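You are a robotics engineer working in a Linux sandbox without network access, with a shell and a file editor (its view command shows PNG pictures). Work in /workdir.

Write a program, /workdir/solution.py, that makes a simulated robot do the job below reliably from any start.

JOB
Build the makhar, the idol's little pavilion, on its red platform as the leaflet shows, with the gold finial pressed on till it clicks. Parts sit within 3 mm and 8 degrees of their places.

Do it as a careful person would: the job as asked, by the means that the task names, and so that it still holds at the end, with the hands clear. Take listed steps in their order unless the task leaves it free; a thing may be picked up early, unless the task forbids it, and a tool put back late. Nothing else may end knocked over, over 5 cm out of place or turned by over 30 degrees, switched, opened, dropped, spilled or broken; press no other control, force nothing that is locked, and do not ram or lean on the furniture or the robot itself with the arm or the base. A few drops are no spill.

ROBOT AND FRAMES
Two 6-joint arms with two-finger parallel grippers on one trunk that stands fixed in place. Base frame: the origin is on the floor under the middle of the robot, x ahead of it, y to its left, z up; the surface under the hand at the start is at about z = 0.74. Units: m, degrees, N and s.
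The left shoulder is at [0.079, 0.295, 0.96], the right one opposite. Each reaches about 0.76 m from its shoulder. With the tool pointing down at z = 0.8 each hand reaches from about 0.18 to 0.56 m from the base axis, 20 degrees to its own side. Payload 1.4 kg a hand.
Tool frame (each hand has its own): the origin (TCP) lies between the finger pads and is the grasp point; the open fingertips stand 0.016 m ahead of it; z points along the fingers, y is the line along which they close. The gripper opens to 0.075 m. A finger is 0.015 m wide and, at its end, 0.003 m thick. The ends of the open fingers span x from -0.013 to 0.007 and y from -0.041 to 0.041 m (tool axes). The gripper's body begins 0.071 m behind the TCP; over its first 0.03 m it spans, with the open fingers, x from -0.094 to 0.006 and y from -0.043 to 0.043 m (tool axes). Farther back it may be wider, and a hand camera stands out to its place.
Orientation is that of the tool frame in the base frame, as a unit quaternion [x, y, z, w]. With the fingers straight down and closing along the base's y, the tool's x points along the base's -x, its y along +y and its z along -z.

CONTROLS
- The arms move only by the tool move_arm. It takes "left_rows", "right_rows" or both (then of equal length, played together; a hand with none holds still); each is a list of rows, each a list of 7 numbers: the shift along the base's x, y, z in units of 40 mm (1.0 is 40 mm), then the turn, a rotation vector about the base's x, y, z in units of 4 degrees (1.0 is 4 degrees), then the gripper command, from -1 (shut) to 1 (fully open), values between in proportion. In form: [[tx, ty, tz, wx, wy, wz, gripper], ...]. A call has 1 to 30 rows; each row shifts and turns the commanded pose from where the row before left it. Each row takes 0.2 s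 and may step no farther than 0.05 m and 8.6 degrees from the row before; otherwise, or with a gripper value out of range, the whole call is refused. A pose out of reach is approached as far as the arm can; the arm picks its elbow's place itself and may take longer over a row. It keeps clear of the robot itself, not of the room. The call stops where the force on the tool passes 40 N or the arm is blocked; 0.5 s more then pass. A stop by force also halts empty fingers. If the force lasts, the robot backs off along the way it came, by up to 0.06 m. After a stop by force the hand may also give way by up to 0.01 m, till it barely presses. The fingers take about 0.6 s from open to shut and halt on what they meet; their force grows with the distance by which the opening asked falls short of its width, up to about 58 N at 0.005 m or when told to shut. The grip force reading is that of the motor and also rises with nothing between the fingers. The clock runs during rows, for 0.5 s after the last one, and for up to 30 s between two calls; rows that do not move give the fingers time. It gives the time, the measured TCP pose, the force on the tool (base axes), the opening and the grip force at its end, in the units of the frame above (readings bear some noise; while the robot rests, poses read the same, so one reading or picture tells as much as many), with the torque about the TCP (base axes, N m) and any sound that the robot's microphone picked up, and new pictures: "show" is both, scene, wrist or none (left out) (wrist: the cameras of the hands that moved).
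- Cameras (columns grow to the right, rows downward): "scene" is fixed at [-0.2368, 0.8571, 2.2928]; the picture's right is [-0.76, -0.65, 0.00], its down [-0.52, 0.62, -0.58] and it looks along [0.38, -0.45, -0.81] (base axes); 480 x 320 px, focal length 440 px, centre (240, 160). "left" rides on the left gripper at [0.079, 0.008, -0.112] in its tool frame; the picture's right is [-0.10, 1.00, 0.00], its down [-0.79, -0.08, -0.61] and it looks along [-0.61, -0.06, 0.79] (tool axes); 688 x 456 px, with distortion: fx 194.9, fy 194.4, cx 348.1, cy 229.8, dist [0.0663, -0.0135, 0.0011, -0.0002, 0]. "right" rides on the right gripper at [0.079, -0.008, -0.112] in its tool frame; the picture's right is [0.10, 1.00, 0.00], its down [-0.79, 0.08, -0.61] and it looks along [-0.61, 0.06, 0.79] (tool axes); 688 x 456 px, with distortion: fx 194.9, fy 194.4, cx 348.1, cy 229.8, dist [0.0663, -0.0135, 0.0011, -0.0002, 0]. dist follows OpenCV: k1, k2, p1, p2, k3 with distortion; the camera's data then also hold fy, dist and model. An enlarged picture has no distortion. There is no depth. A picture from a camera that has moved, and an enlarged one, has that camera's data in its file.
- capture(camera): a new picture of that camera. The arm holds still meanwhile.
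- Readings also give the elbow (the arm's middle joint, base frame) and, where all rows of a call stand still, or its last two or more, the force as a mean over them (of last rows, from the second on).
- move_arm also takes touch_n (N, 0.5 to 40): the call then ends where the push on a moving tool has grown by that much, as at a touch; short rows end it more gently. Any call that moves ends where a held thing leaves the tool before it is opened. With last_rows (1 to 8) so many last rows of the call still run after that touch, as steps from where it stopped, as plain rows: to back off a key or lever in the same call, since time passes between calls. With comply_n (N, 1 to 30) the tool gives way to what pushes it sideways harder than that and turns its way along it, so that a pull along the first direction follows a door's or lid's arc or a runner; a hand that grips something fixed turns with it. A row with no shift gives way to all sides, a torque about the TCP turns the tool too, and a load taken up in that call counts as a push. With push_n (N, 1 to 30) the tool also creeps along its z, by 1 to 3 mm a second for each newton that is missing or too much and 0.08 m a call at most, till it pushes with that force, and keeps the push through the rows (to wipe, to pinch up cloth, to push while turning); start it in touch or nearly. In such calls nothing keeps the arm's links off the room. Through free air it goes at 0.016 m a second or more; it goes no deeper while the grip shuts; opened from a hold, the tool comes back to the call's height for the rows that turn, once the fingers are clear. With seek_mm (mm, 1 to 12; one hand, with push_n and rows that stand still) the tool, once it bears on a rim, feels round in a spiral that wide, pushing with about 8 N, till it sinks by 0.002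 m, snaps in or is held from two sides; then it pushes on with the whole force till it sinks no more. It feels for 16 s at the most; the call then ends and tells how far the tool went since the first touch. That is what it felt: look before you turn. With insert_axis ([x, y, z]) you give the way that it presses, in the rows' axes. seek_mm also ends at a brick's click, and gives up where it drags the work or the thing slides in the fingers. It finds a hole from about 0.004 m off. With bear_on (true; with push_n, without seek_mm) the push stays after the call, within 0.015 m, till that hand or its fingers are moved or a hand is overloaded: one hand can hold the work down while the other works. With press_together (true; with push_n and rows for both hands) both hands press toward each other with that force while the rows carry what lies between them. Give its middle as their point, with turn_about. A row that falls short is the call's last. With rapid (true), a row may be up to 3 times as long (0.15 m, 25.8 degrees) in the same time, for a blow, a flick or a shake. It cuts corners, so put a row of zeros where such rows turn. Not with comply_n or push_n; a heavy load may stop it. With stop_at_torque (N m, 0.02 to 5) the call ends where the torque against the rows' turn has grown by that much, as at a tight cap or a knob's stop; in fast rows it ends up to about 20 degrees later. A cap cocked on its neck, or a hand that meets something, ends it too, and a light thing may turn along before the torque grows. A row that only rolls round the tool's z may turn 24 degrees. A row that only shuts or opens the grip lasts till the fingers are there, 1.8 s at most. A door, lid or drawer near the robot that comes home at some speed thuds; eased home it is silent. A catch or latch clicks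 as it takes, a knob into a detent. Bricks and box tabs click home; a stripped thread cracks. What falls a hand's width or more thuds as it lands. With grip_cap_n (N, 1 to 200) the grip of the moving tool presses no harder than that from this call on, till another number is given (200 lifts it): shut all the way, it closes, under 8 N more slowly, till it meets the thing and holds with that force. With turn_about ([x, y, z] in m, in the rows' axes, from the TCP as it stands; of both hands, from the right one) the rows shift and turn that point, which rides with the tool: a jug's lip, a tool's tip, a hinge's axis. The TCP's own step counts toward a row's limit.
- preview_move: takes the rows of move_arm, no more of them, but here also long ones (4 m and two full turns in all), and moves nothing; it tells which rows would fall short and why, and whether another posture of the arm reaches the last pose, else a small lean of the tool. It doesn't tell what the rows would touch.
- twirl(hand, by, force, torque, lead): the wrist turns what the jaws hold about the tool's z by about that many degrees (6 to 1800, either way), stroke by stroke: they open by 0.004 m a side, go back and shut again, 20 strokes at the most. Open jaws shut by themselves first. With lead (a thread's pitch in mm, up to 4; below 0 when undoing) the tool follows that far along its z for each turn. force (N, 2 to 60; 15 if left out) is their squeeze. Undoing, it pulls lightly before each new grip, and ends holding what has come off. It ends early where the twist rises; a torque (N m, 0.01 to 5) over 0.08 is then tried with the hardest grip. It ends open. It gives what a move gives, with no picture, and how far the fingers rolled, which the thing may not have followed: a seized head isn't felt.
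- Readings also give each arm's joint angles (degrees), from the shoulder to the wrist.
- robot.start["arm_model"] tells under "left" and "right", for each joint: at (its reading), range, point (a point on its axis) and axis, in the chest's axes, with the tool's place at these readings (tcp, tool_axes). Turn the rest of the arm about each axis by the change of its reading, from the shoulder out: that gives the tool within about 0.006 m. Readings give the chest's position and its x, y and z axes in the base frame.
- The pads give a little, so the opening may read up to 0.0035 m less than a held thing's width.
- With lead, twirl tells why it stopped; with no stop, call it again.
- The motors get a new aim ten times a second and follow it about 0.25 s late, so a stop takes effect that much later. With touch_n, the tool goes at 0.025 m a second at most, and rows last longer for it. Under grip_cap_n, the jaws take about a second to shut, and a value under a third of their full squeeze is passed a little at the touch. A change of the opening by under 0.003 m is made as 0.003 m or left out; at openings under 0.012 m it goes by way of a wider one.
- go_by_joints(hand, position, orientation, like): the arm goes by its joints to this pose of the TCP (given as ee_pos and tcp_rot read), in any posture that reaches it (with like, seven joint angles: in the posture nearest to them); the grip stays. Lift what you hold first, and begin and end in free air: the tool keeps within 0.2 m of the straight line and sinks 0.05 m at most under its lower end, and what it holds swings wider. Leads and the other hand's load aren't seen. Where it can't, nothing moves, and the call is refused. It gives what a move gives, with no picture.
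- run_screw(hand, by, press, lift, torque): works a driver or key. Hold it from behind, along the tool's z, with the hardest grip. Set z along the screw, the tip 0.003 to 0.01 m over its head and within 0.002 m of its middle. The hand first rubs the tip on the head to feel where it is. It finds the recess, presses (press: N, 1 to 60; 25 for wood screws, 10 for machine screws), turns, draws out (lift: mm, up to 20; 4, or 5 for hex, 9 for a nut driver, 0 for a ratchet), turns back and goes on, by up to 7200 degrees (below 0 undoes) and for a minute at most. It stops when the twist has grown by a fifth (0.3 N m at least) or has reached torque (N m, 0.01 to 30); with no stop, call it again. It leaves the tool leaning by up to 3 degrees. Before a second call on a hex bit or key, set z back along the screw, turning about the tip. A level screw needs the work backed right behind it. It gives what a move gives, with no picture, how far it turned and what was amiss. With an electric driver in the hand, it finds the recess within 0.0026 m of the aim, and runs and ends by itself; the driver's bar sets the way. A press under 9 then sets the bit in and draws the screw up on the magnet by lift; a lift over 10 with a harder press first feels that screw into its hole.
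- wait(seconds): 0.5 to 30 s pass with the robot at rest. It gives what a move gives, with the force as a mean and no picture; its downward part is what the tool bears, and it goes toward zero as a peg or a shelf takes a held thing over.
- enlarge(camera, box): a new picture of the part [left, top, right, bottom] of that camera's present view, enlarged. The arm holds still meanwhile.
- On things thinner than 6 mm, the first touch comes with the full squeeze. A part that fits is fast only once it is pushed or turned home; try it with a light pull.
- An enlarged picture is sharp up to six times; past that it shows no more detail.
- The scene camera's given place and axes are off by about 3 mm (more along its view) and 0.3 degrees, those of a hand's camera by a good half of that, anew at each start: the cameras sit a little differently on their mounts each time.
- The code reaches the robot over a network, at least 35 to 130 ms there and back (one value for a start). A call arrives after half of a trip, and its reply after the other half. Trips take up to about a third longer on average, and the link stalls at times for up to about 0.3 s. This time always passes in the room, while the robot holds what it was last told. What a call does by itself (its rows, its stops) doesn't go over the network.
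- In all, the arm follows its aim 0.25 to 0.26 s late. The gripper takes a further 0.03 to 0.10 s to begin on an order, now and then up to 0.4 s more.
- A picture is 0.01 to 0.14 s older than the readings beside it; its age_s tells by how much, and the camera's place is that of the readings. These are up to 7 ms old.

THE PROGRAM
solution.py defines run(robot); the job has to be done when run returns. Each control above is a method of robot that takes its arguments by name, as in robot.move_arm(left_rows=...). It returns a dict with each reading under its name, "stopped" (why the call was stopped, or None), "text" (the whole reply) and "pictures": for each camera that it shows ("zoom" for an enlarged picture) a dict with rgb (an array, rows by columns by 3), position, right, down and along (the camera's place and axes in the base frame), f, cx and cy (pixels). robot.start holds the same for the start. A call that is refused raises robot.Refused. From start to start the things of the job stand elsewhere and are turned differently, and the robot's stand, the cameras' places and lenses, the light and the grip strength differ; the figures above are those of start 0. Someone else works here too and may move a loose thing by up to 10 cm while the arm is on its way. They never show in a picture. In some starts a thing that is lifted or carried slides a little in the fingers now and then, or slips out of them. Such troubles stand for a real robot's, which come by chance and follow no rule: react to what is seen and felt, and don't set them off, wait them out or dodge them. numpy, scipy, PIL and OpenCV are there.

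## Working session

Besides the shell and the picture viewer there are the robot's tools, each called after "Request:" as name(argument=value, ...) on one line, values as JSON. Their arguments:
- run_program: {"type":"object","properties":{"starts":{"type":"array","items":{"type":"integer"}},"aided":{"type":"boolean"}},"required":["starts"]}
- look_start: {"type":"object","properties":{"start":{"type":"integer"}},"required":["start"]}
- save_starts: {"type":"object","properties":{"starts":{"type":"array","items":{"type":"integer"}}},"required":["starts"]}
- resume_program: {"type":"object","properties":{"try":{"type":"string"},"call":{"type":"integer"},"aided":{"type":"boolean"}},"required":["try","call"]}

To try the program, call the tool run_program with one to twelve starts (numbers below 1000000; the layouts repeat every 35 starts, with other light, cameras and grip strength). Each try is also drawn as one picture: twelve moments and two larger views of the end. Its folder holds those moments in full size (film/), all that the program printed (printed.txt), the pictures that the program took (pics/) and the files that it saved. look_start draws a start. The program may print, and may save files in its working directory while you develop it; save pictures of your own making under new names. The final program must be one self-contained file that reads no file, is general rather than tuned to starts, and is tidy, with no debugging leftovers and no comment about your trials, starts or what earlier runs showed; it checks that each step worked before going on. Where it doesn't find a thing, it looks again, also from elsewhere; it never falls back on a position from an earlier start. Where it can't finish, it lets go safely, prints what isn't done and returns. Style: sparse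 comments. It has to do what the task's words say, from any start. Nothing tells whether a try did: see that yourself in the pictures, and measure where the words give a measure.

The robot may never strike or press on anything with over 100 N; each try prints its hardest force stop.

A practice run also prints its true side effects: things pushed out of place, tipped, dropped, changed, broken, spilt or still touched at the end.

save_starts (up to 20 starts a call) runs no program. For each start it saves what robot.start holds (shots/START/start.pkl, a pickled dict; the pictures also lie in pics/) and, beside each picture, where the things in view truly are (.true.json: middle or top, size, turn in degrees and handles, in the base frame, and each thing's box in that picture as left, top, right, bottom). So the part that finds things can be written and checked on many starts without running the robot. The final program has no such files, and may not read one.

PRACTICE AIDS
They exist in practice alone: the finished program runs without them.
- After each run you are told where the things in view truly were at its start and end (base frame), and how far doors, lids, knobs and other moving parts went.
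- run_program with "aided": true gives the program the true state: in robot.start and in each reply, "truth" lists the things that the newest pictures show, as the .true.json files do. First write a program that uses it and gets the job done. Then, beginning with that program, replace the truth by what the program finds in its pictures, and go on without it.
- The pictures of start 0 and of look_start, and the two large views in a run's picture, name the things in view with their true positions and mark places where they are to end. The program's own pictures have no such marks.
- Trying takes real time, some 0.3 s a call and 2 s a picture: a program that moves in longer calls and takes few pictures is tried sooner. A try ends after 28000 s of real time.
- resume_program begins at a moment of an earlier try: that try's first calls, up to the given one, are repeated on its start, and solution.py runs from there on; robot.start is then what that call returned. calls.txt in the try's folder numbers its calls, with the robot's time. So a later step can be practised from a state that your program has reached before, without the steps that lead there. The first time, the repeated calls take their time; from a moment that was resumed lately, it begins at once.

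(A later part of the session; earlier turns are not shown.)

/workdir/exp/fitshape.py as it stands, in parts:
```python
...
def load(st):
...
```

```bash
cd /workdir && cat src/world.py; cat exp/devrun.py; ls runs/056_start359 runs/056_start359/pics | head -30; ls runs/054_start324 | head -50
```

```text
from sight import *
from scipy.linalg import block_diag


def skew(p):
    return np.array([[0, -p[2], p[1]], [p[2], 0, -p[0]], [-p[1], p[0], 0]])


def about(point, R=np.eye(3)):
    """Takes a twist about `point`, in the axes R, to one about the room's origin."""
    return np.block([[R, skew(point) @ R], [np.zeros((3, 3)), R]])


def loose(shift, turn):
    """Variances of a twist from its spreads in mm and degrees."""
    return np.r_[np.broadcast_to(shift, 3) * MM, rad(np.broadcast_to(turn, 3))] ** 2


class Body:
    def __init__(self, shape, slots):
        self.shape, self.name, self.slots = shape, shape.name, slots
        self.parent, self.local = None, np.eye(4)
        self.placed, self.hits, self.misses, self.views = False, 0, 0, []

    @property
    def T(self):
        return self.local if self.parent is None else self.parent.T @ self.local

    @property
    def centre(self):
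        return apply(self.T, self.shape.centre)

    @property
    def doubtful(self):
        sure = self.placed or self.shape.paint == WOOD or isinstance(self.parent, Hand)
        return self.misses > (self.name in FIXTURES and self.hits > 2) and not sure

    def give(self, amount):
        """Variances of a twist that moves its outer parts by so many mm."""
        return loose(amount, min(deg(amount * MM / self.shape.radius), 10))

    def upsets(self):
        """Poses into which it may have tipped unseen. Seen edge-on, an arch also looks alike either way up."""
        if self.name == "pillar" and self.parent is None:
            foot = apply(self.T, self.shape.lo[2] * UP)
            return [moved(self.T, foot, np.r_[0.012 * UP, rad(tilt) * way]) for tilt in (10, 24, 40) for way in spokes(4 + tilt // 4)]
        if self.placed or self.shape.round or self.name in FIXTURES:
            return []
        poses = [moved(self.T, self.centre, np.r_[0, 0, 0, tilt * axis]) for axis in self.T[:3, :3].T for tilt in rad([-22, 22])]
        return poses + [self.T @ pose(self.shape.hi[2] * UP) @ turn(X, 180)] * (self.name == "arch")

    def axes(self):
        return about(self.T[:3, 3], np.eye(3) if self.parent is None else self.parent.T[:3, :3])

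    def twist(self, size):
        J = np.zeros((6, size)) if self.parent is None else self.parent.twist(size)
        J[:, self.slots] = self.axes()
        return J

    def nudge(self, d):
        self.local = moved(self.local, self.local[:3, 3], d)


class Hand:
    """An arm's readings and a linear model of how its true pose differs from them."""

    # wander, joint zeros, sag, play, the arm's mount, the tool's mount
    WANDER = loose(0.6, 0.12)
    SPREAD = np.r_[WANDER, rad([0.5, 0.8, 0.8, 2.5, 2, 2]) ** 2, rad([0.35] * 5) ** 2, rad([0.04] * 6) ** 2, loose([9, 5, 4], 0.5), loose(3, 1.0)]
    USUAL = np.r_[np.zeros(12), rad([0.35, 0.15, 0.6, 0.45, 0]), rad([-0.14, -0.04, 0, -0.02, -0.08, -0.03]), np.zeros(4), rad(-0.6), np.zeros(7)]

    def __init__(self, name, slots):
        self.name, self.slots, self.base = name, slots, BASE[name]
        self.error = self.USUAL
        self.q, self.play, self.width = None, np.zeros(6), 0.075
        self.load, self.held, self.mount, self.shunned = None, 0.0, None, []

    @property
    def root(self):
        return self.base + self.error[23:26]

    @property
    def camera(self):
        return self.T @ self.mount

    def take(self, reply):
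        self.read = pose(reply[self.name + "_ee_pos"], Rotation.from_quat(reply[self.name + "_tcp_rot"]).as_matrix())
        self.width = reply[self.name + "_width"]
        a = reply[self.name + "_joint angles"]
        way = -1 if self.name == "left" else 1
        q = rad([way * a[0], a[1], a[3], a[4], way * (90 - a[5]), way * a[6]])
        travel = np.zeros(6) if self.q is None else q - self.q
        self.q, self.play = q, np.clip(self.play + travel / rad(0.2), -1, 1)
        self.features = self.terms(q)
        self.nudge(0)
        return abs(travel).max()

    def levers(self, q):
        """The tool's twist for a turn of each joint, and how much weight each joint bears."""
        elbow, wrist, hub, p, R = frames(self.base, q)
        side = np.array([-np.sin(q[0]), np.cos(q[0]), 0])
        axes = np.array([UP, side, side, side, unit(np.cross(hub - wrist, side)), R[:, 2]])
        pivots = np.array([self.base, self.base + SHOULDER * np.cross(side, UP), elbow, wrist, hub, hub])
        palm = hub + 0.07 * R[:, 2] + 0.01 * R[:, 0]
        weights = np.array([palm, (palm + wrist + elbow) / 3, (palm + wrist) / 2, palm, palm, palm])
        load = (np.cross(weights - pivots, -UP) * axes).sum(1) / [1, 0.3, 0.3, 0.15, 0.1, 0.05]
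        return np.vstack([np.cross(axes, p - pivots).T, axes.T]), load

    def terms(self, q):
        (J, load), (p, R) = self.levers(q), frames(self.base, q)[3:]
        return np.hstack([np.eye(6), J, (J * load)[:, 1:], J * self.play, about(self.base - p), about(np.zeros(3), R)])

    def nudge(self, d):
        self.error = self.error + d
        self.T = moved(self.read, self.read[:3, 3], self.features @ self.error)

    def joints_for(self, T, least=11):
        """The joint readings at which the tool truly has the pose T, with the elbow bent by at least so many degrees."""
        q, read = self.q, T
        for base in (self.root, self.base, self.base, self.base):
            found = joints(base, read, stretch=True, least=least)
            q = np.clip(found, LOW, HIGH)
            read = read @ inv(moved(read, read[:3, 3], self.terms(found) @ self.error)) @ T
        return q

    def twist(self, size):
        J = np.zeros((6, size))
        J[:, self.slots] = about(self.T[:3, 3]) @ self.features
        return J

    def pieces(self):
        return [(PALM, self.T)] + [(FINGERS[way], self.T @ pose([0, way * self.width / 2, 0])) for way in (-1, 1)]


class World:
    """A Kalman filter over the errors of both arms and the poses of all things."""

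    def __init__(self):
        self.cov, self.bodies, self.spare = np.zeros((0, 0)), [], []
        self.hands = {name: Hand(name, self.grow(Hand.SPREAD)) for name in HANDS}

    def grow(self, variances):
        n = len(self.cov)
        self.cov = np.pad(self.cov, (0, len(variances)))
        slots = np.arange(n, len(self.cov))
        self.cov[slots, slots] = variances
        return slots

    def add(self, name, T, variances, parent=None):
        body = Body(SHAPES[name], self.spare.pop() if self.spare else self.grow(variances))
        self.bodies.append(body)
        self.put(body, T, variances, parent)
        return body

    def forget(self, body, heir=None):
        for other in self.bodies:
            if other.parent is body:
                other.parent = heir
        self.bodies.remove(body)
        self.spare.append(body.slots)

    def named(self, *names):
        return [b for b in self.bodies if b.name in names]

    @property
    def shelf(self):
        """The board shows where in the room the robot stands. Until it is seen, the shelf counts as close beside the arm."""
        return SHELF, pose(max([b.T[1, 3] for b in self.named("board") if not b.doubtful], default=0.4) * Y)

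    def things(self, *without):
        return [(b.shape, b.T) for b in self.bodies if b not in without] + [(TRUNK, np.eye(4)), self.shelf]

    def other(self, hand):
        return next(h for h in self.hands.values() if h is not hand)

    def put(self, body, T, variances, parent=None):
        body.parent, body.local = parent, T if parent is None else inv(parent.T) @ T
        self.cov[body.slots] = self.cov[:, body.slots] = 0
        self.cov[body.slots, body.slots] = variances

    def attach(self, body, parent):
        """Lets a body ride on another body, a hand or (None) the table from now on."""
        n, T = len(self.cov), body.T
        J = body.twist(n) - (0 if parent is None else parent.twist(n))
        body.parent, body.local = parent, T if parent is None else inv(parent.T) @ T
        change = np.eye(n)
        change[body.slots] = np.linalg.solve(body.axes(), J)
        self.cov = change @ self.cov @ change.T

    def loosen(self, body, variances, frame=None):
        A = np.eye(6) if frame is None else np.linalg.solve(body.axes(), about(frame[:3, 3], frame[:3, :3]))
        self.cov[np.ix_(body.slots, body.slots)] += (A * variances) @ A.T

    def take(self, reply):
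        for hand in self.hands.values():
            travel = hand.take(reply)
            keep = np.exp(-travel / rad(25)) * (0.97 if travel > rad(0.15) else 0.998)
            s = hand.slots[:6]
            self.cov[s] *= keep
            self.cov[:, s] *= keep
            self.cov[s, s] += (1 - keep ** 2) * Hand.WANDER
            hand.error[:6] *= keep
            hand.nudge(0)

    def relative(self, body, other, centre):
        n = len(self.cov)
        return about(-centre) @ (body.twist(n) - (0 if other is None else other.twist(n)))

    def spread(self, body, other=None, centre=None):
        H = self.relative(body, other, body.centre if centre is None else centre)
        return H @ self.cov @ H.T

    def measure(self, body, other, T, info, centre=None):
        """Takes in that `body` was found at T, as seen from `other` where that is believed to be."""
        seen = T if other is None else inv(other.T) @ T
        centre = body.centre if centre is None else centre
        total = np.zeros(len(self.cov))
        for _ in range(3):
            H = self.relative(body, other, centre)
            gain = self.cov @ H.T @ np.linalg.solve(np.eye(6) + info @ H @ self.cov @ H.T, info)
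            step = gain @ (difference(body.T, centre, seen if other is None else other.T @ seen) + H @ total) - total
            total += step
            for thing in self.bodies + list(self.hands.values()):
                thing.nudge(step[thing.slots])
            if abs(step).max() < 0.004:
                break
        self.cov -= gain @ H @ self.cov
        self.cov = (self.cov + self.cov.T) / 2

    def screens(self, hand, point, *without):
        """All that can hide something at `point` from a hand's camera."""
        things = self.things(*without, *[b for b in self.under(point) if b.name != "rack" and not any(w.parent for w in without)])
        for h in self.hands.values():
            things += h.pieces() + ([] if h is hand else [(STALK, h.T)])
        return things

    def sighted(self, body, hand, fit):
        """Takes in a fit. Its distance is only as good as the part's size is known."""
        ray = np.r_[body.centre - hand.camera[:3, 3], 0, 0, 0] * 0.1 * MM / body.shape.radius
        noise = np.outer(ray, ray) + np.diag(body.give(1.2 if body.shape.paint == WOOD else 0.1) * [1, 1, 1, 4, 4, 4])
        info = np.linalg.solve(np.eye(6) + fit.info @ noise, fit.info)
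        d = difference(body.T, body.centre, fit.T)
        for amount in (0.4, 0.8, 1.5, 3, 6, 12):
            if d @ np.linalg.solve(np.eye(6) + info @ self.spread(body, hand), info @ d) < 22:
                break
            self.shake(body, amount)
            self.cov[hand.slots[:6], hand.slots[:6]] += 0.4 * Hand.WANDER * (body.parent is not hand)
            fit.shaken = amount  # dev
        self.measure(body, hand, fit.T, info)
        body.hits, body.misses = body.hits + 1, 0

    def shake(self, body, amount):
        """Allows for a body having moved by about so many mm."""
        if isinstance(body.parent, Hand):
            self.loosen(body, body.give(amount) * [1, 0.02, 1, 0.05, 1, 0.05], body.parent.T)
        else:
            self.loosen(body, body.give(amount) * ([1, 1, 0, 0, 0, 1] if body.name in FIXTURES else 1), pose(body.centre))

    def clamp(self, body, hand, spot, axis):
        """Takes in that the fingers have centred a body at `spot` and lined up its `axis`."""
        self.shake(body, 1)
        self.attach(body, hand)
        hand.load, hand.held, line = body, hand.width, hand.T[:3, 1]
        self.loosen(body, loose([0, 3, 0], [3, 0, 3]), pose(spot, hand.T[:3, :3]))
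        if body.shape.round or body.name == "roof":
            axis = unit(np.cross(np.cross(body.T[:3, 2], line), body.T[:3, 2]))
        d = np.r_[(hand.T[:3, 3] - spot) @ line * line, np.cross(axis, line)]
        across = np.outer(line, line)
        info = block_diag(across / (0.25 * MM) ** 2, (np.eye(3) - across) / rad(3 if "dome" in body.name or body.name == "finial" else 0.6) ** 2)
        self.measure(body, hand, moved(body.T, spot, d), info, spot)

    def track(self, picture, hand, body):
        """Fits a body where it's believed to be; if that fails, farther round and tipped over."""
        picture.T, keep, best = hand.camera, np.eye(6), None
        keep[3:, 3:] -= np.outer(body.T[:3, 2], body.T[:3, 2]) * body.shape.round
        spread, screens = self.spread(body, hand), self.screens(hand, body.centre, body)
        for T, amount, doubt in [(body.T, 0.3, 0), (body.T, 2, 0.08), (body.T, 6, 0.13)] + [(T, 8, 0.18) for T in body.upsets()]:
            fit = picture.fit(body.shape, T, keep @ (spread + np.diag(body.give(amount))) @ keep, screens)
            taken = any(norm(apply(fit.T, body.shape.centre) - b.centre) < 0.012 for b in self.named(body.name) if b is not body)
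            fit.worth = fit.quality - doubt * (1 + (body.placed or body.name == "platform")) - 0.002 * fit.surprise - taken
            fit.guess = T
            best = fit if best is None or fit.worth > best.worth and fit.count > 0.7 * best.count else best
            if best.worth > 0.68 or best.count < 30:
                break
        if best.worth > 0.52 and not np.allclose(best.guess, body.T):
            self.put(body, best.guess, body.give(8), body.parent)
        if body.name == "platform" and body.hits < 6:
            turned = picture.fit(body.shape, best.T @ turn(UP, 180), spread + np.diag(body.give(0.3)), screens)
            if turned.quality > best.quality + 0.03:
                body.local, turned.worth, best = body.local @ turn(UP, 180), best.worth + turned.quality - best.quality, turned
        best.good = bool(best.worth > 0.52)
        if best.good:
            self.sighted(body, hand, best)
        return best

    def under(self, point):
        flat = [b for b in self.named("platform", "rack", "board", "roof") if b.T[2, 3] < max(TABLE + 0.03, point[2] * b.placed)]
        return [b for b in flat if (abs(apply(inv(b.T), point)) < b.shape.solids[0].hi)[:2].all()]

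    def ground(self, point, *without):
        return max([b.T[2, 3] + b.shape.solids[0].hi[2] for b in self.under(point) if b not in without] + [TABLE])

    def rest(self, body):
        """Takes in that a body lies still on its ground, if that agrees with what was seen."""
        if body.shape.round:
            body.local = body.local @ pose(yaw=np.arctan2(body.T[2, 1], body.T[2, 0]))
        middle, noise = apply(body.T, body.shape.middle), loose(0.5, 0.7)[2:5]
        spread = self.spread(body, None, middle)[2:5, 2:5] + np.diag(noise)
        for T in (T @ turn(UP, angle) for T in body.shape.rests for angle in (0, 180)):
            up = body.T[:3, :3] @ T[2, :3]
            d = np.r_[0, 0, self.ground(middle, body) + apply(T, body.shape.middle)[2] - middle[2], np.cross(up, UP)]
            if up[2] > 0 and d[2:5] @ np.linalg.solve(spread, d[2:5]) < 16:
                return self.measure(body, None, moved(body.T, middle, d), np.diag(np.r_[0, 0, 1 / noise, 0]), middle)
"""development wrapper: logs, overlays, checkpoints"""
import sys,os,pickle,time,traceback,shutil
os.environ['OPENBLAS_NUM_THREADS']='1'
def main(robot,resume=None,stop=None,hook=None,drops=None):
    shutil.copytree('/workdir/src','src',ignore=shutil.ignore_patterns('__pycache__'))
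    sys.path[:0]=[os.path.abspath('src'),'/workdir/exp']
    import job,draw
    from job import note,keep
    note.file=open('out.txt','w'); os.mkdir('k'); keep.folder='k'; t=time.time()
    class Stop(BaseException): pass
    def checkpoint(B,name,*more):
        n=note.calls+keep.shots; r=B.arms.robot; recent=B.eyes.recent
        B.arms.robot=B.eyes.robot=None; B.eyes.recent=[]
        pickle.dump((B,note.calls,keep.shots,more),open(f'cp{n}.pkl','wb'))
        B.arms.robot=B.eyes.robot=r; B.eyes.recent=recent
        note('CHECKPOINT',name,'real %d cpu %d sim %d'%(time.time()-t,time.process_time(),B.arms.reply['time_s']))
        if name==stop or os.path.exists('/workdir/STOP') or os.path.exists('STOP'): raise Stop
    job.Builder.checkpoint=checkpoint; more=()
    ev=open('events.pkl','wb'); depth=[0]
    def enc(W,v):
        if isinstance(v,job.Body): return ('body',int(v.slots[0]))
        if isinstance(v,job.Hand): return ('hand',v.name)
        if isinstance(v,job.Picture): return ('pic',v.number,v.f,v.c)
        if isinstance(v,dict): return ('val',{k:x for k,x in v.items() if k!='pictures'})
        return ('val',v)
    def wrap(name):
        f=getattr(job.World,name)
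        def g(W,*a):
            if not depth[0]: pickle.dump((note.calls+keep.shots,name,[enc(W,v) for v in a]),ev); ev.flush()
            depth[0]+=1
            try: return f(W,*a)
            finally: depth[0]-=1
        setattr(job.World,name,g)
    for name in 'take track attach shake clamp rest add forget put measure loosen'.split(): wrap(name)
    if drops:
        import random; rnd=random.Random(os.getcwd()); drops=list(drops); play=job.Arms.play; state={}
        fill=job.Builder.fill
        def fill2(B,goal):
            state.clear()
            if goal.name in drops and goal.part is None: drops.remove(goal.name); state['h']=rnd.uniform(.022,.05)
            return fill(B,goal)
        job.Builder.fill=fill2
        def play2(A,hand,aims):
            if state and hand.load and hand.jaw==0 and hand.load.name!='platform':
                z0=state.setdefault('z',hand.aim[2,3]); k=next((k for k,T in enumerate(aims) if T[2,3]-z0>state['h']),None)
                if k is not None:
                    play(A,hand,aims[:k+1]); note('DROPTEST',hand.load.name,'%.0f'%(1000*(hand.read[2,3]-z0))); state.clear()
                    rows=lambda w,k:{hand.name+'_rows':[[0]*6+[2*w/.075-1]]*k}
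                    A.call('move_arm',**rows(min(.075,hand.width+.008),3)); A.take(hand,A.call('move_arm',**rows(0,3)),hand.aim)
                    raise job.Trouble('test stop')
            return play(A,hand,aims)
        job.Arms.play=play2
    if resume:
        B,note.calls,keep.shots,more=pickle.load(open(resume,'rb')); B.arms.robot=B.eyes.robot=robot
        for h in B.hands: h.last_jaw=h.jaw; h.held=h.width
        B.spots=getattr(B,"spots",[job.np.array([.49,.071,B.platform.centre[2]])])
    else: B=job.Builder(robot)
    try: hook(B,job,*more) if hook else B.run() if hasattr(B,'run') else B.build()
    except Stop: pass
    except Exception: note('CRASH',traceback.format_exc()); print(traceback.format_exc()[-80:])
    import resource
    note('END placed',sum(g.part is not None for g in B.goals),'real %d cpu %d sim %d mem %d'%(time.time()-t,time.process_time(),B.arms.reply['time_s'],resource.getrusage(0).ru_maxrss/1024))
    pickle.dump(keep.log,open('keep.pkl','wb'))
runs/056_start359:
calls.txt
film
film.png
pics
printed.txt
solution.py

runs/056_start359/pics:
000_left.json
000_left.png
000_right.json
000_right.png
000_scene.json
000_scene.png
003_zoom.json
003_zoom.png
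004_zoom.json
004_zoom.png
005_zoom.json
005_zoom.png
006_zoom.json
006_zoom.png
007_zoom.json
007_zoom.png
008_zoom.json
008_zoom.png
009_zoom.json
009_zoom.png
010_zoom.json
calls.txt
cp1032.pkl
cp1068.pkl
cp111.pkl
cp155.pkl
cp205.pkl
cp241.pkl
cp291.pkl
cp311.pkl
cp329.pkl
cp346.pkl
cp393.pkl
cp423.pkl
cp465.pkl
cp513.pkl
cp623.pkl
cp672.pkl
cp718.pkl
cp766.pkl
cp807.pkl
cp845.pkl
cp888.pkl
cp935.pkl
cp987.pkl
events.pkl
film.png
k
keep.pkl
out.txt
printed.txt
solution.py
src
```

```bash
cd /workdir && ls runs/056_start359/pics | sort -n | tail -16; python - <<'E'
import cv2,numpy as np,glob,json
fs=[f'runs/056_start359/pics/{n}_zoom.png' for n in (996,998,1010,1011,1012,1015)]
ims=[]
for f in fs:
    im=cv2.imread(f)
    if im is None: print('none',f); continue
    im=cv2.resize(im,(520,345)); cv2.putText(im,f.split('/')[-1],(5,20),0,.6,(255,0,0),2); ims.append(im)
    j=json.load(open(f[:-4]+'.json')); print(f, {k:j[k] for k in j if k in('position','f','camera','along')})
while len(ims)<6: ims.append(0*ims[0])
cv2.imwrite('/tmp/a.png',np.vstack([np.hstack(ims[:3]),np.hstack(ims[3:])]))
E
tail -45 runs/054_start324/out.txt | cut -c1-210 | grep -v STEP
```

```text
1051_zoom.json
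1051_zoom.png
1052_zoom.json
1052_zoom.png
1053_zoom.json
1053_zoom.png
1054_zoom.json
1054_zoom.png
1066_zoom.json
1066_zoom.png
1067_zoom.json
1067_zoom.png
1068_zoom.json
1068_zoom.png
1071_zoom.json
1071_zoom.png
none runs/056_start359/pics/996_zoom.png
none runs/056_start359/pics/998_zoom.png
runs/056_start359/pics/1010_zoom.png {'position': [0.4256, 0.1943, 1.0888], 'along': [0.4268, -0.8473, -0.3161], 'f': 344.4}
runs/056_start359/pics/1011_zoom.png {'position': [0.4256, 0.1943, 1.0887], 'along': [0.4267, -0.8473, -0.3164], 'f': 1146.9}
runs/056_start359/pics/1012_zoom.png {'position': [0.2562, -0.1505, 1.1356], 'along': [0.6953, 0.6739, -0.25], 'f': 823.8}
none runs/056_start359/pics/1015_zoom.png
1146 LOOK left finial share 1.00 n 110 q 0.98 s 1 [0.95 1.37 0.01 0.62 0.58 0.  ]  #436
1147 LOOK right platform share 0.26 n 160 q 0.96 s 1 [-0.15 -0.3  -0.22  0.03  0.01 -0.11]  #437
1148 LOOK right finial share 1.00 n 105 q 0.96 s 2 [ 0.21  0.3   0.73 -1.24 -0.34  0.01]  #438
1148 PLACED finial [1.64 0.26] [-0.22 -1.46  0.7   0.14  0.22  0.  ] 0
1150 TRAVEL left 3 [0.48 0.22 0.95] [-4.45 -3.69  0.75  0.24 -0.04 -0.31] care 1
1151 LOOK left platform share 0.39 n 227 q 0.93 s 2 [-0.45 -0.65  0.03 -0.06  0.12 -0.19]  #439
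1152 LOOK left back panel share 0.69 n 75 q 0.99 s 0 [ 0.07 -0.43 -0.25  0.16  0.04 -0.11]  #440
1152 LEAN -0.4 foot -0.0 0
1153 TRAVEL left 2 [0.45 0.32 0.93] [-2.18 -4.95  1.59 -0.2  -0.36 -0.03] care 1
1154 LOOK left platform share 0.34 n 225 q 0.90 s 11 [-0.58  2.26 -0.06 -0.07  0.32  0.26]  #441
1155 LOOK left railing share 0.36 n 28 q 0.98 s 1 [ 0.05  0.21 -0.25 -0.12  0.39  0.12]  #442
1156 LOOK left back panel share 0.69 n 81 q 0.98 s 1 [-0.08 -0.13 -0.44 -0.02 -0.1   0.1 ]  #443
1157 LOOK left pillar share 0.76 n 266 q 0.84 s 6 [ 0.09 -0.19 -0.29 -0.41 -0.25 -0.  ]  #444
1158 LOOK left pillar share 0.72 n 258 q 0.82 s 1 [-0.09  0.2   0.05 -0.23 -0.08 -0.  ]  #445
1158 LOOK left pillar share 0.21 n 73 q 0.76 s 1 [-0.13 -0.21 -0.08 -0.19 -0.03 -0.  ]  #446
1159 LOOK left beam share 0.25 n 14 q 1.00 s 0 [-0.09  0.04 -0.08 -0.09  0.03  0.03]  #447
1160 LOOK left arch share 0.82 n 104 q 0.76 s 3 [-0.04 -0.1  -0.72 -0.07  0.02  0.07]  #448
1161 LOOK left roof share 0.58 n 141 q 0.93 s 6 [-0.62 -0.56 -0.34  0.2   0.01  0.04]  #449
1162 LOOK left corner dome share 1.00 n 119 q 0.97 s 2 [-0.08  0.02 -0.47 -0.27 -0.14  0.  ]  #450
1163 LOOK left corner dome share 1.00 n 142 q 0.95 s 4 [ 0.73  1.04 -0.25 -0.31  0.34 -0.  ]  #451
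1164 LOOK left corner dome share 0.52 n 71 q 0.93 s 8 [ 1.14  1.21 -0.5  -1.17  0.12 -0.  ]  #452
1165 LOOK left corner dome share 1.00 n 114 q 0.92 s 1 [-0.07  0.74  0.07 -0.4   0.34 -0.  ]  #453
1166 LOOK left orange dome share 0.76 n 116 q 0.93 s 1 [ 0.04  0.09 -0.05 -0.46 -0.41  0.  ]  #454
1166 LOOK left green dome share 1.00 n 112 q 0.71 s 5 [-0.33 -0.03  0.66  1.48 -0.36 -0.02]  #455
1167 LOOK left finial share 0.82 n 81 q 0.95 s 0 [-0.02  0.18 -0.09 -0.58 -0.63  0.  ]  #456
1167 FINAL [('seat', 0, array([0.61, 0.51])), ('railing', 0, array([0.27, 0.34])), ('pillar', 0, array([0.72, 0.21])), ('beam', 0, array([1.37, 0.07])), ('arch', 0, array([0.66, 0.67]))]
1169 TRAVEL right 2 [ 0.47 -0.11  0.96] [ 1.15  0.81  3.19 -0.04 -0.07  0.26] care 1
1170 LOOK right platform share 0.31 n 176 q 0.85 s 2 [-0.44 -0.06 -0.22 -0.2  -0.16 -0.03]  #457
1171 LOOK right seat share 1.00 n 122 q 0.74 s 11 [-0.36 -0.37 -0.15 -1.28 -1.21 -0.71]  #458
1172 LOOK right railing share 0.32 n 35 q 0.50 s 1 [ 0.16 -0.11 -0.28  0.09  0.07  0.09] MISS #459
1173 LOOK right pillar share 0.74 n 269 q 0.81 s 8 [ 0.49 -0.03 -0.19  0.55  0.02  0.  ]  #460
1174 LOOK right arch share 0.69 n 78 q 0.65 s 2 [ 0.57 -0.09 -0.1   0.01 -0.17 -0.08]  #461
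1174 FINAL [('railing', 0, array([0.27, 0.34])), ('beam', 0, array([1.33, 0.07]))]
1176 TRAVEL left 2 [0.65 0.15 1.09] [-3.49 -0.42 -0.6  -0.05  0.27  0.3 ] care 1
1177 LOOK left beam share 0.37 n 51 q 0.94 s 1 [-0.55  0.58 -0.11 -0.04  0.2  -0.08]  #462
1177 FINAL [('railing', 0, array([0.27, 0.34]))]
1179 TRAVEL right 2 [ 0.37 -0.1   0.87] [ 1.78 -0.78  1.02  0.08  0.32 -0.32] care 1
1180 LOOK right platform share 0.40 n 210 q 0.83 s 4 [-0.43 -0.37  1.51  0.12  0.03  0.  ]  #463
1181 LOOK right railing share 0.58 n 47 q 0.81 s 2 [ 0.   -0.27 -0.61  0.01  0.07  0.07]  #464
1181 FINAL []
1183 TRAVEL left 2 [0.26 0.44 1.03] [-2.81 -4.    2.1  -0.05 -0.51 -0.3 ] care 1
1185 TRAVEL right 2 [ 0.26 -0.44  1.03] [ 2.79  0.45  3.35 -0.15 -0.1   0.38] care 1
1185 END placed 20 real 1878 cpu 62 sim 1161 mem 194[ WARN:0@0.009] global loadsave.cpp:275 findDecoder imread_('runs/056_start359/pics/996_zoom.png'): can't open/read file: check file path/integrity
[ WARN:0@0.009] global loadsave.cpp:275 findDecoder imread_('runs/056_start359/pics/998_zoom.png'): can't open/read file: check file path/integrity
[ WARN:0@0.074] global loadsave.cpp:275 findDecoder imread_('runs/056_start359/pics/1015_zoom.png'): can't open/read file: check file path/integrity
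```

View /tmp/a.png

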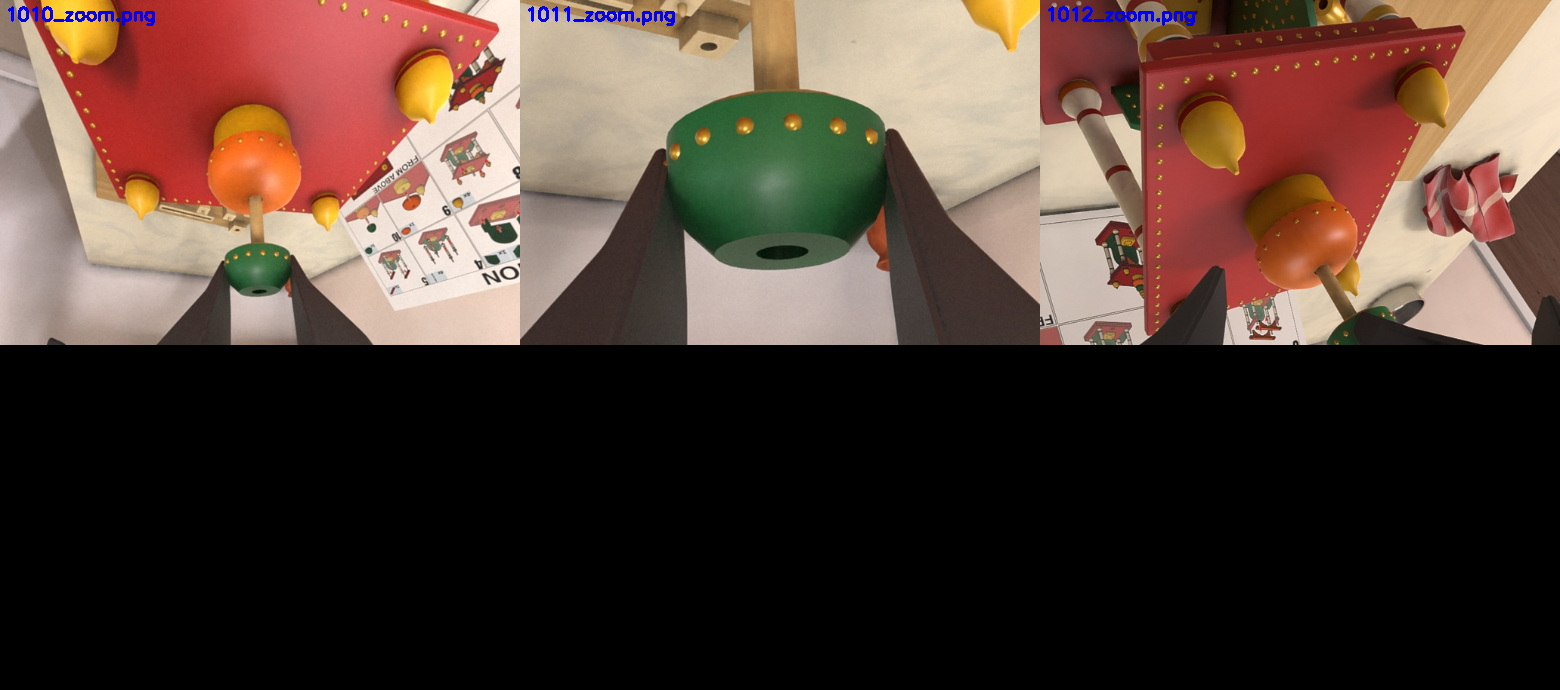

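```bash
cd /workdir && python - <<'E'
import cv2,numpy as np,glob,json
fs=[f'runs/056_start359/pics/{n}_zoom.png' for n in (1052,1054,1066,1067,1068,1071)]
ims=[]
for f in fs:
    im=cv2.imread(f)
    im=cv2.resize(im,(520,345)); cv2.putText(im,f.split('/')[-1],(5,20),0,.6,(255,0,0),2); ims.append(im)
    j=json.load(open(f[:-4]+'.json')); print(f, {k:j[k] for k in j if k in('position','f','camera','along')})
cv2.imwrite('/tmp/a.png',np.vstack([np.hstack(ims[:3]),np.hstack(ims[3:])]))
E
grep -v STEP runs/054_start324/out.txt | sed -n '/CHECKPOINT finial/,/CLICK/p' | cut -c1-190 | tail -40
```

```text
runs/056_start359/pics/1052_zoom.png {'position': [0.3722, 0.1506, 1.0084], 'along': [0.827, -0.529, 0.1903], 'f': 1145.7}
runs/056_start359/pics/1054_zoom.png {'position': [0.2558, -0.1506, 1.1367], 'along': [0.6967, 0.6736, -0.2469], 'f': 1144.5}
runs/056_start359/pics/1066_zoom.png {'position': [0.3422, 0.1674, 1.0088], 'along': [0.823, -0.5312, 0.2015], 'f': 1150.5}
runs/056_start359/pics/1067_zoom.png {'position': [0.2556, -0.1507, 1.137], 'along': [0.697, 0.6735, -0.2463], 'f': 625.0}
runs/056_start359/pics/1068_zoom.png {'position': [0.2556, -0.1507, 1.137], 'along': [0.6971, 0.6735, -0.2463], 'f': 1145.7}
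runs/056_start359/pics/1071_zoom.png {'position': [0.3588, 0.157, 1.1458], 'along': [0.7429, -0.5006, -0.4443], 'f': 1154.1}
1089 LOOK right finial share 0.69 n 75 q 0.97 s 5 [ 0.22  0.2   0.15  0.79  2.26 -0.03]  #423
1095 LOOK left roof share 0.28 n 142 q 0.91 s 2 [-0.37 -0.54 -0.13  0.17  0.02 -0.11]  #424
1096 LOOK left finial share 0.86 n 88 q 0.82 s 2 [ 0.09 -0.06 -0.02 -0.69 -1.14 -0.  ]  #425
1097 LOOK right roof share 0.48 n 193 q 0.91 s 0 [ 0.12 -0.12 -0.02  0.01 -0.02 -0.02]  #426
1098 LOOK right finial share 0.67 n 80 q 0.95 s 3 [-0.13  0.21  0.24  0.58  1.27  0.  ]  #427
1098 HOVER [0.2  0.41 2.24 0.15 0.02 0.16] sd [0.17 0.2  0.13]
1102 BEAR left 1.5 [-1.21  0.39 -2.62  0.39  0.54 -0.09] [-0.3, 0.2, 1.0] w 20.3
1102 ENTRY [-1.39  0.5  -7.06  0.39  0.54 -0.09]
1105 BEAR left 2.5 [ 0.21  0.01  0.47  0.02 -0.32  0.12] [0.5, -0.3, 2.5] w 20.3
1105 SEATED [ 0.32  0.04  1.38  0.02 -0.32  0.12]
1110 LOOK left finial share 1.00 n 99 q 0.96 s 0 [-0.49  0.48  0.01 -0.15  0.28 -0.  ]  #428
1111 LOOK right platform share 0.26 n 160 q 0.95 s 0 [-0.02  0.18  0.15  0.05 -0.02 -0.06]  #429
1112 LOOK right finial share 1.00 n 106 q 0.96 s 1 [ 0.61 -0.05  0.25 -0.17  0.5  -0.  ]  #430
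1112 PLACED finial [3.36 0.09] [-0.34 -2.33  2.4  -0.08 -0.04  0.  ] 0
1112 PICK finial left rest [0.48 0.07 1.04] lean 30 grasp [-6.03  0.   22.64] [ 0.5   0.   -0.87]
1114 TRAVEL left 2 [0.46 0.08 1.08] [-2.57 -2.32  1.5  -0.21  0.07 -0.51] care 1
1115 LOOK left finial share 1.00 n 93 q 0.86 s 33 [ -4.62   3.5  -10.74   1.2    2.27   0.  ] 3 #431
1118 TROUBLE the finial has moved
1118 TROUBLE the finial is out of reach
1118 PICK finial left rest [0.48 0.07 1.03] lean 28 grasp [-6.03 -0.   22.64] [ 0.5   0.   -0.87]
1119 TRAVEL left 2 [0.46 0.07 1.07] [-3.85 -3.65  0.41 -0.36  0.04 -0.34] care 1
1120 LOOK left finial share 0.98 n 110 q 0.96 s 31 [ 5.06 -2.6  11.07 -0.76 -1.69 -0.  ] 1.5 #432
1123 TROUBLE the finial has moved
1123 PICK finial left rest [0.49 0.07 1.04] lean 37 grasp [-7.11 -0.   21.78] [ 0.61  0.   -0.79]
1125 TRAVEL left 2 [0.47 0.09 1.07] [-3.7  -4.44 -0.    0.01  0.18  0.14] care 1
1126 LOOK left finial share 1.00 n 110 q 0.97 s 0 [-0.4   0.48 -1.47  0.25 -0.1  -0.  ]  #433
1128 LOOK left finial share 1.00 n 112 q 0.97 s 4 [-0.29 -1.15  0.3   0.22  0.11  0.  ]  #434
1132 WIDTH 20.3 for 22.0
1133 LOOK left finial share 0.80 n 79 q 0.96 s 0 [ 0.01 -0.27  0.14 -0.24 -0.48 -0.  ]  #435
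1133 HELD [1.56 0.67] width 20.3
1134 BEAR left 6 [-0.54 -0.45  0.88  0.43  0.02  0.06] [-0.5, -1.2, 6.0] w 20.3
1135 BEAR left 9 [-0.41 -0.02  0.14  0.64  0.16  0.06] [-9.6, 2.4, 1.7] w 20.3
1136 BEAR left 12 [-0.53  0.48 -0.32  0.77 -0.01  0.15] [5.0, -1.3, 14.9] w 20.3
1137 BEAR left 15 [-1.1   0.89 -1.12  0.84  0.24  0.18] [-2.6, 1.2, 13.1] w 20.3
1138 BEAR left 18 [-1.62  0.86 -1.43  1.01  0.39 -0.16] [2.2, -0.1, 17.8] w 20.3
1139 TEXT None ['heard: snap']
1139 BEAR left 21 [-2.96  2.42 -4.72  1.36  0.9   0.2 ] [2.7, -0.2, 20.1] w 20.3
1140 BEAR left 10.5 [-0.8   0.37 -1.34  0.62  0.29  0.01] [-9.2, 2.9, 3.2] w 20.3
1141 BEAR left 2 [-0.75 -0.71 -0.13  0.26  0.09 -0.08] [-4.9, 1.2, -0.6] w 20.3
1141 CLICK True
```

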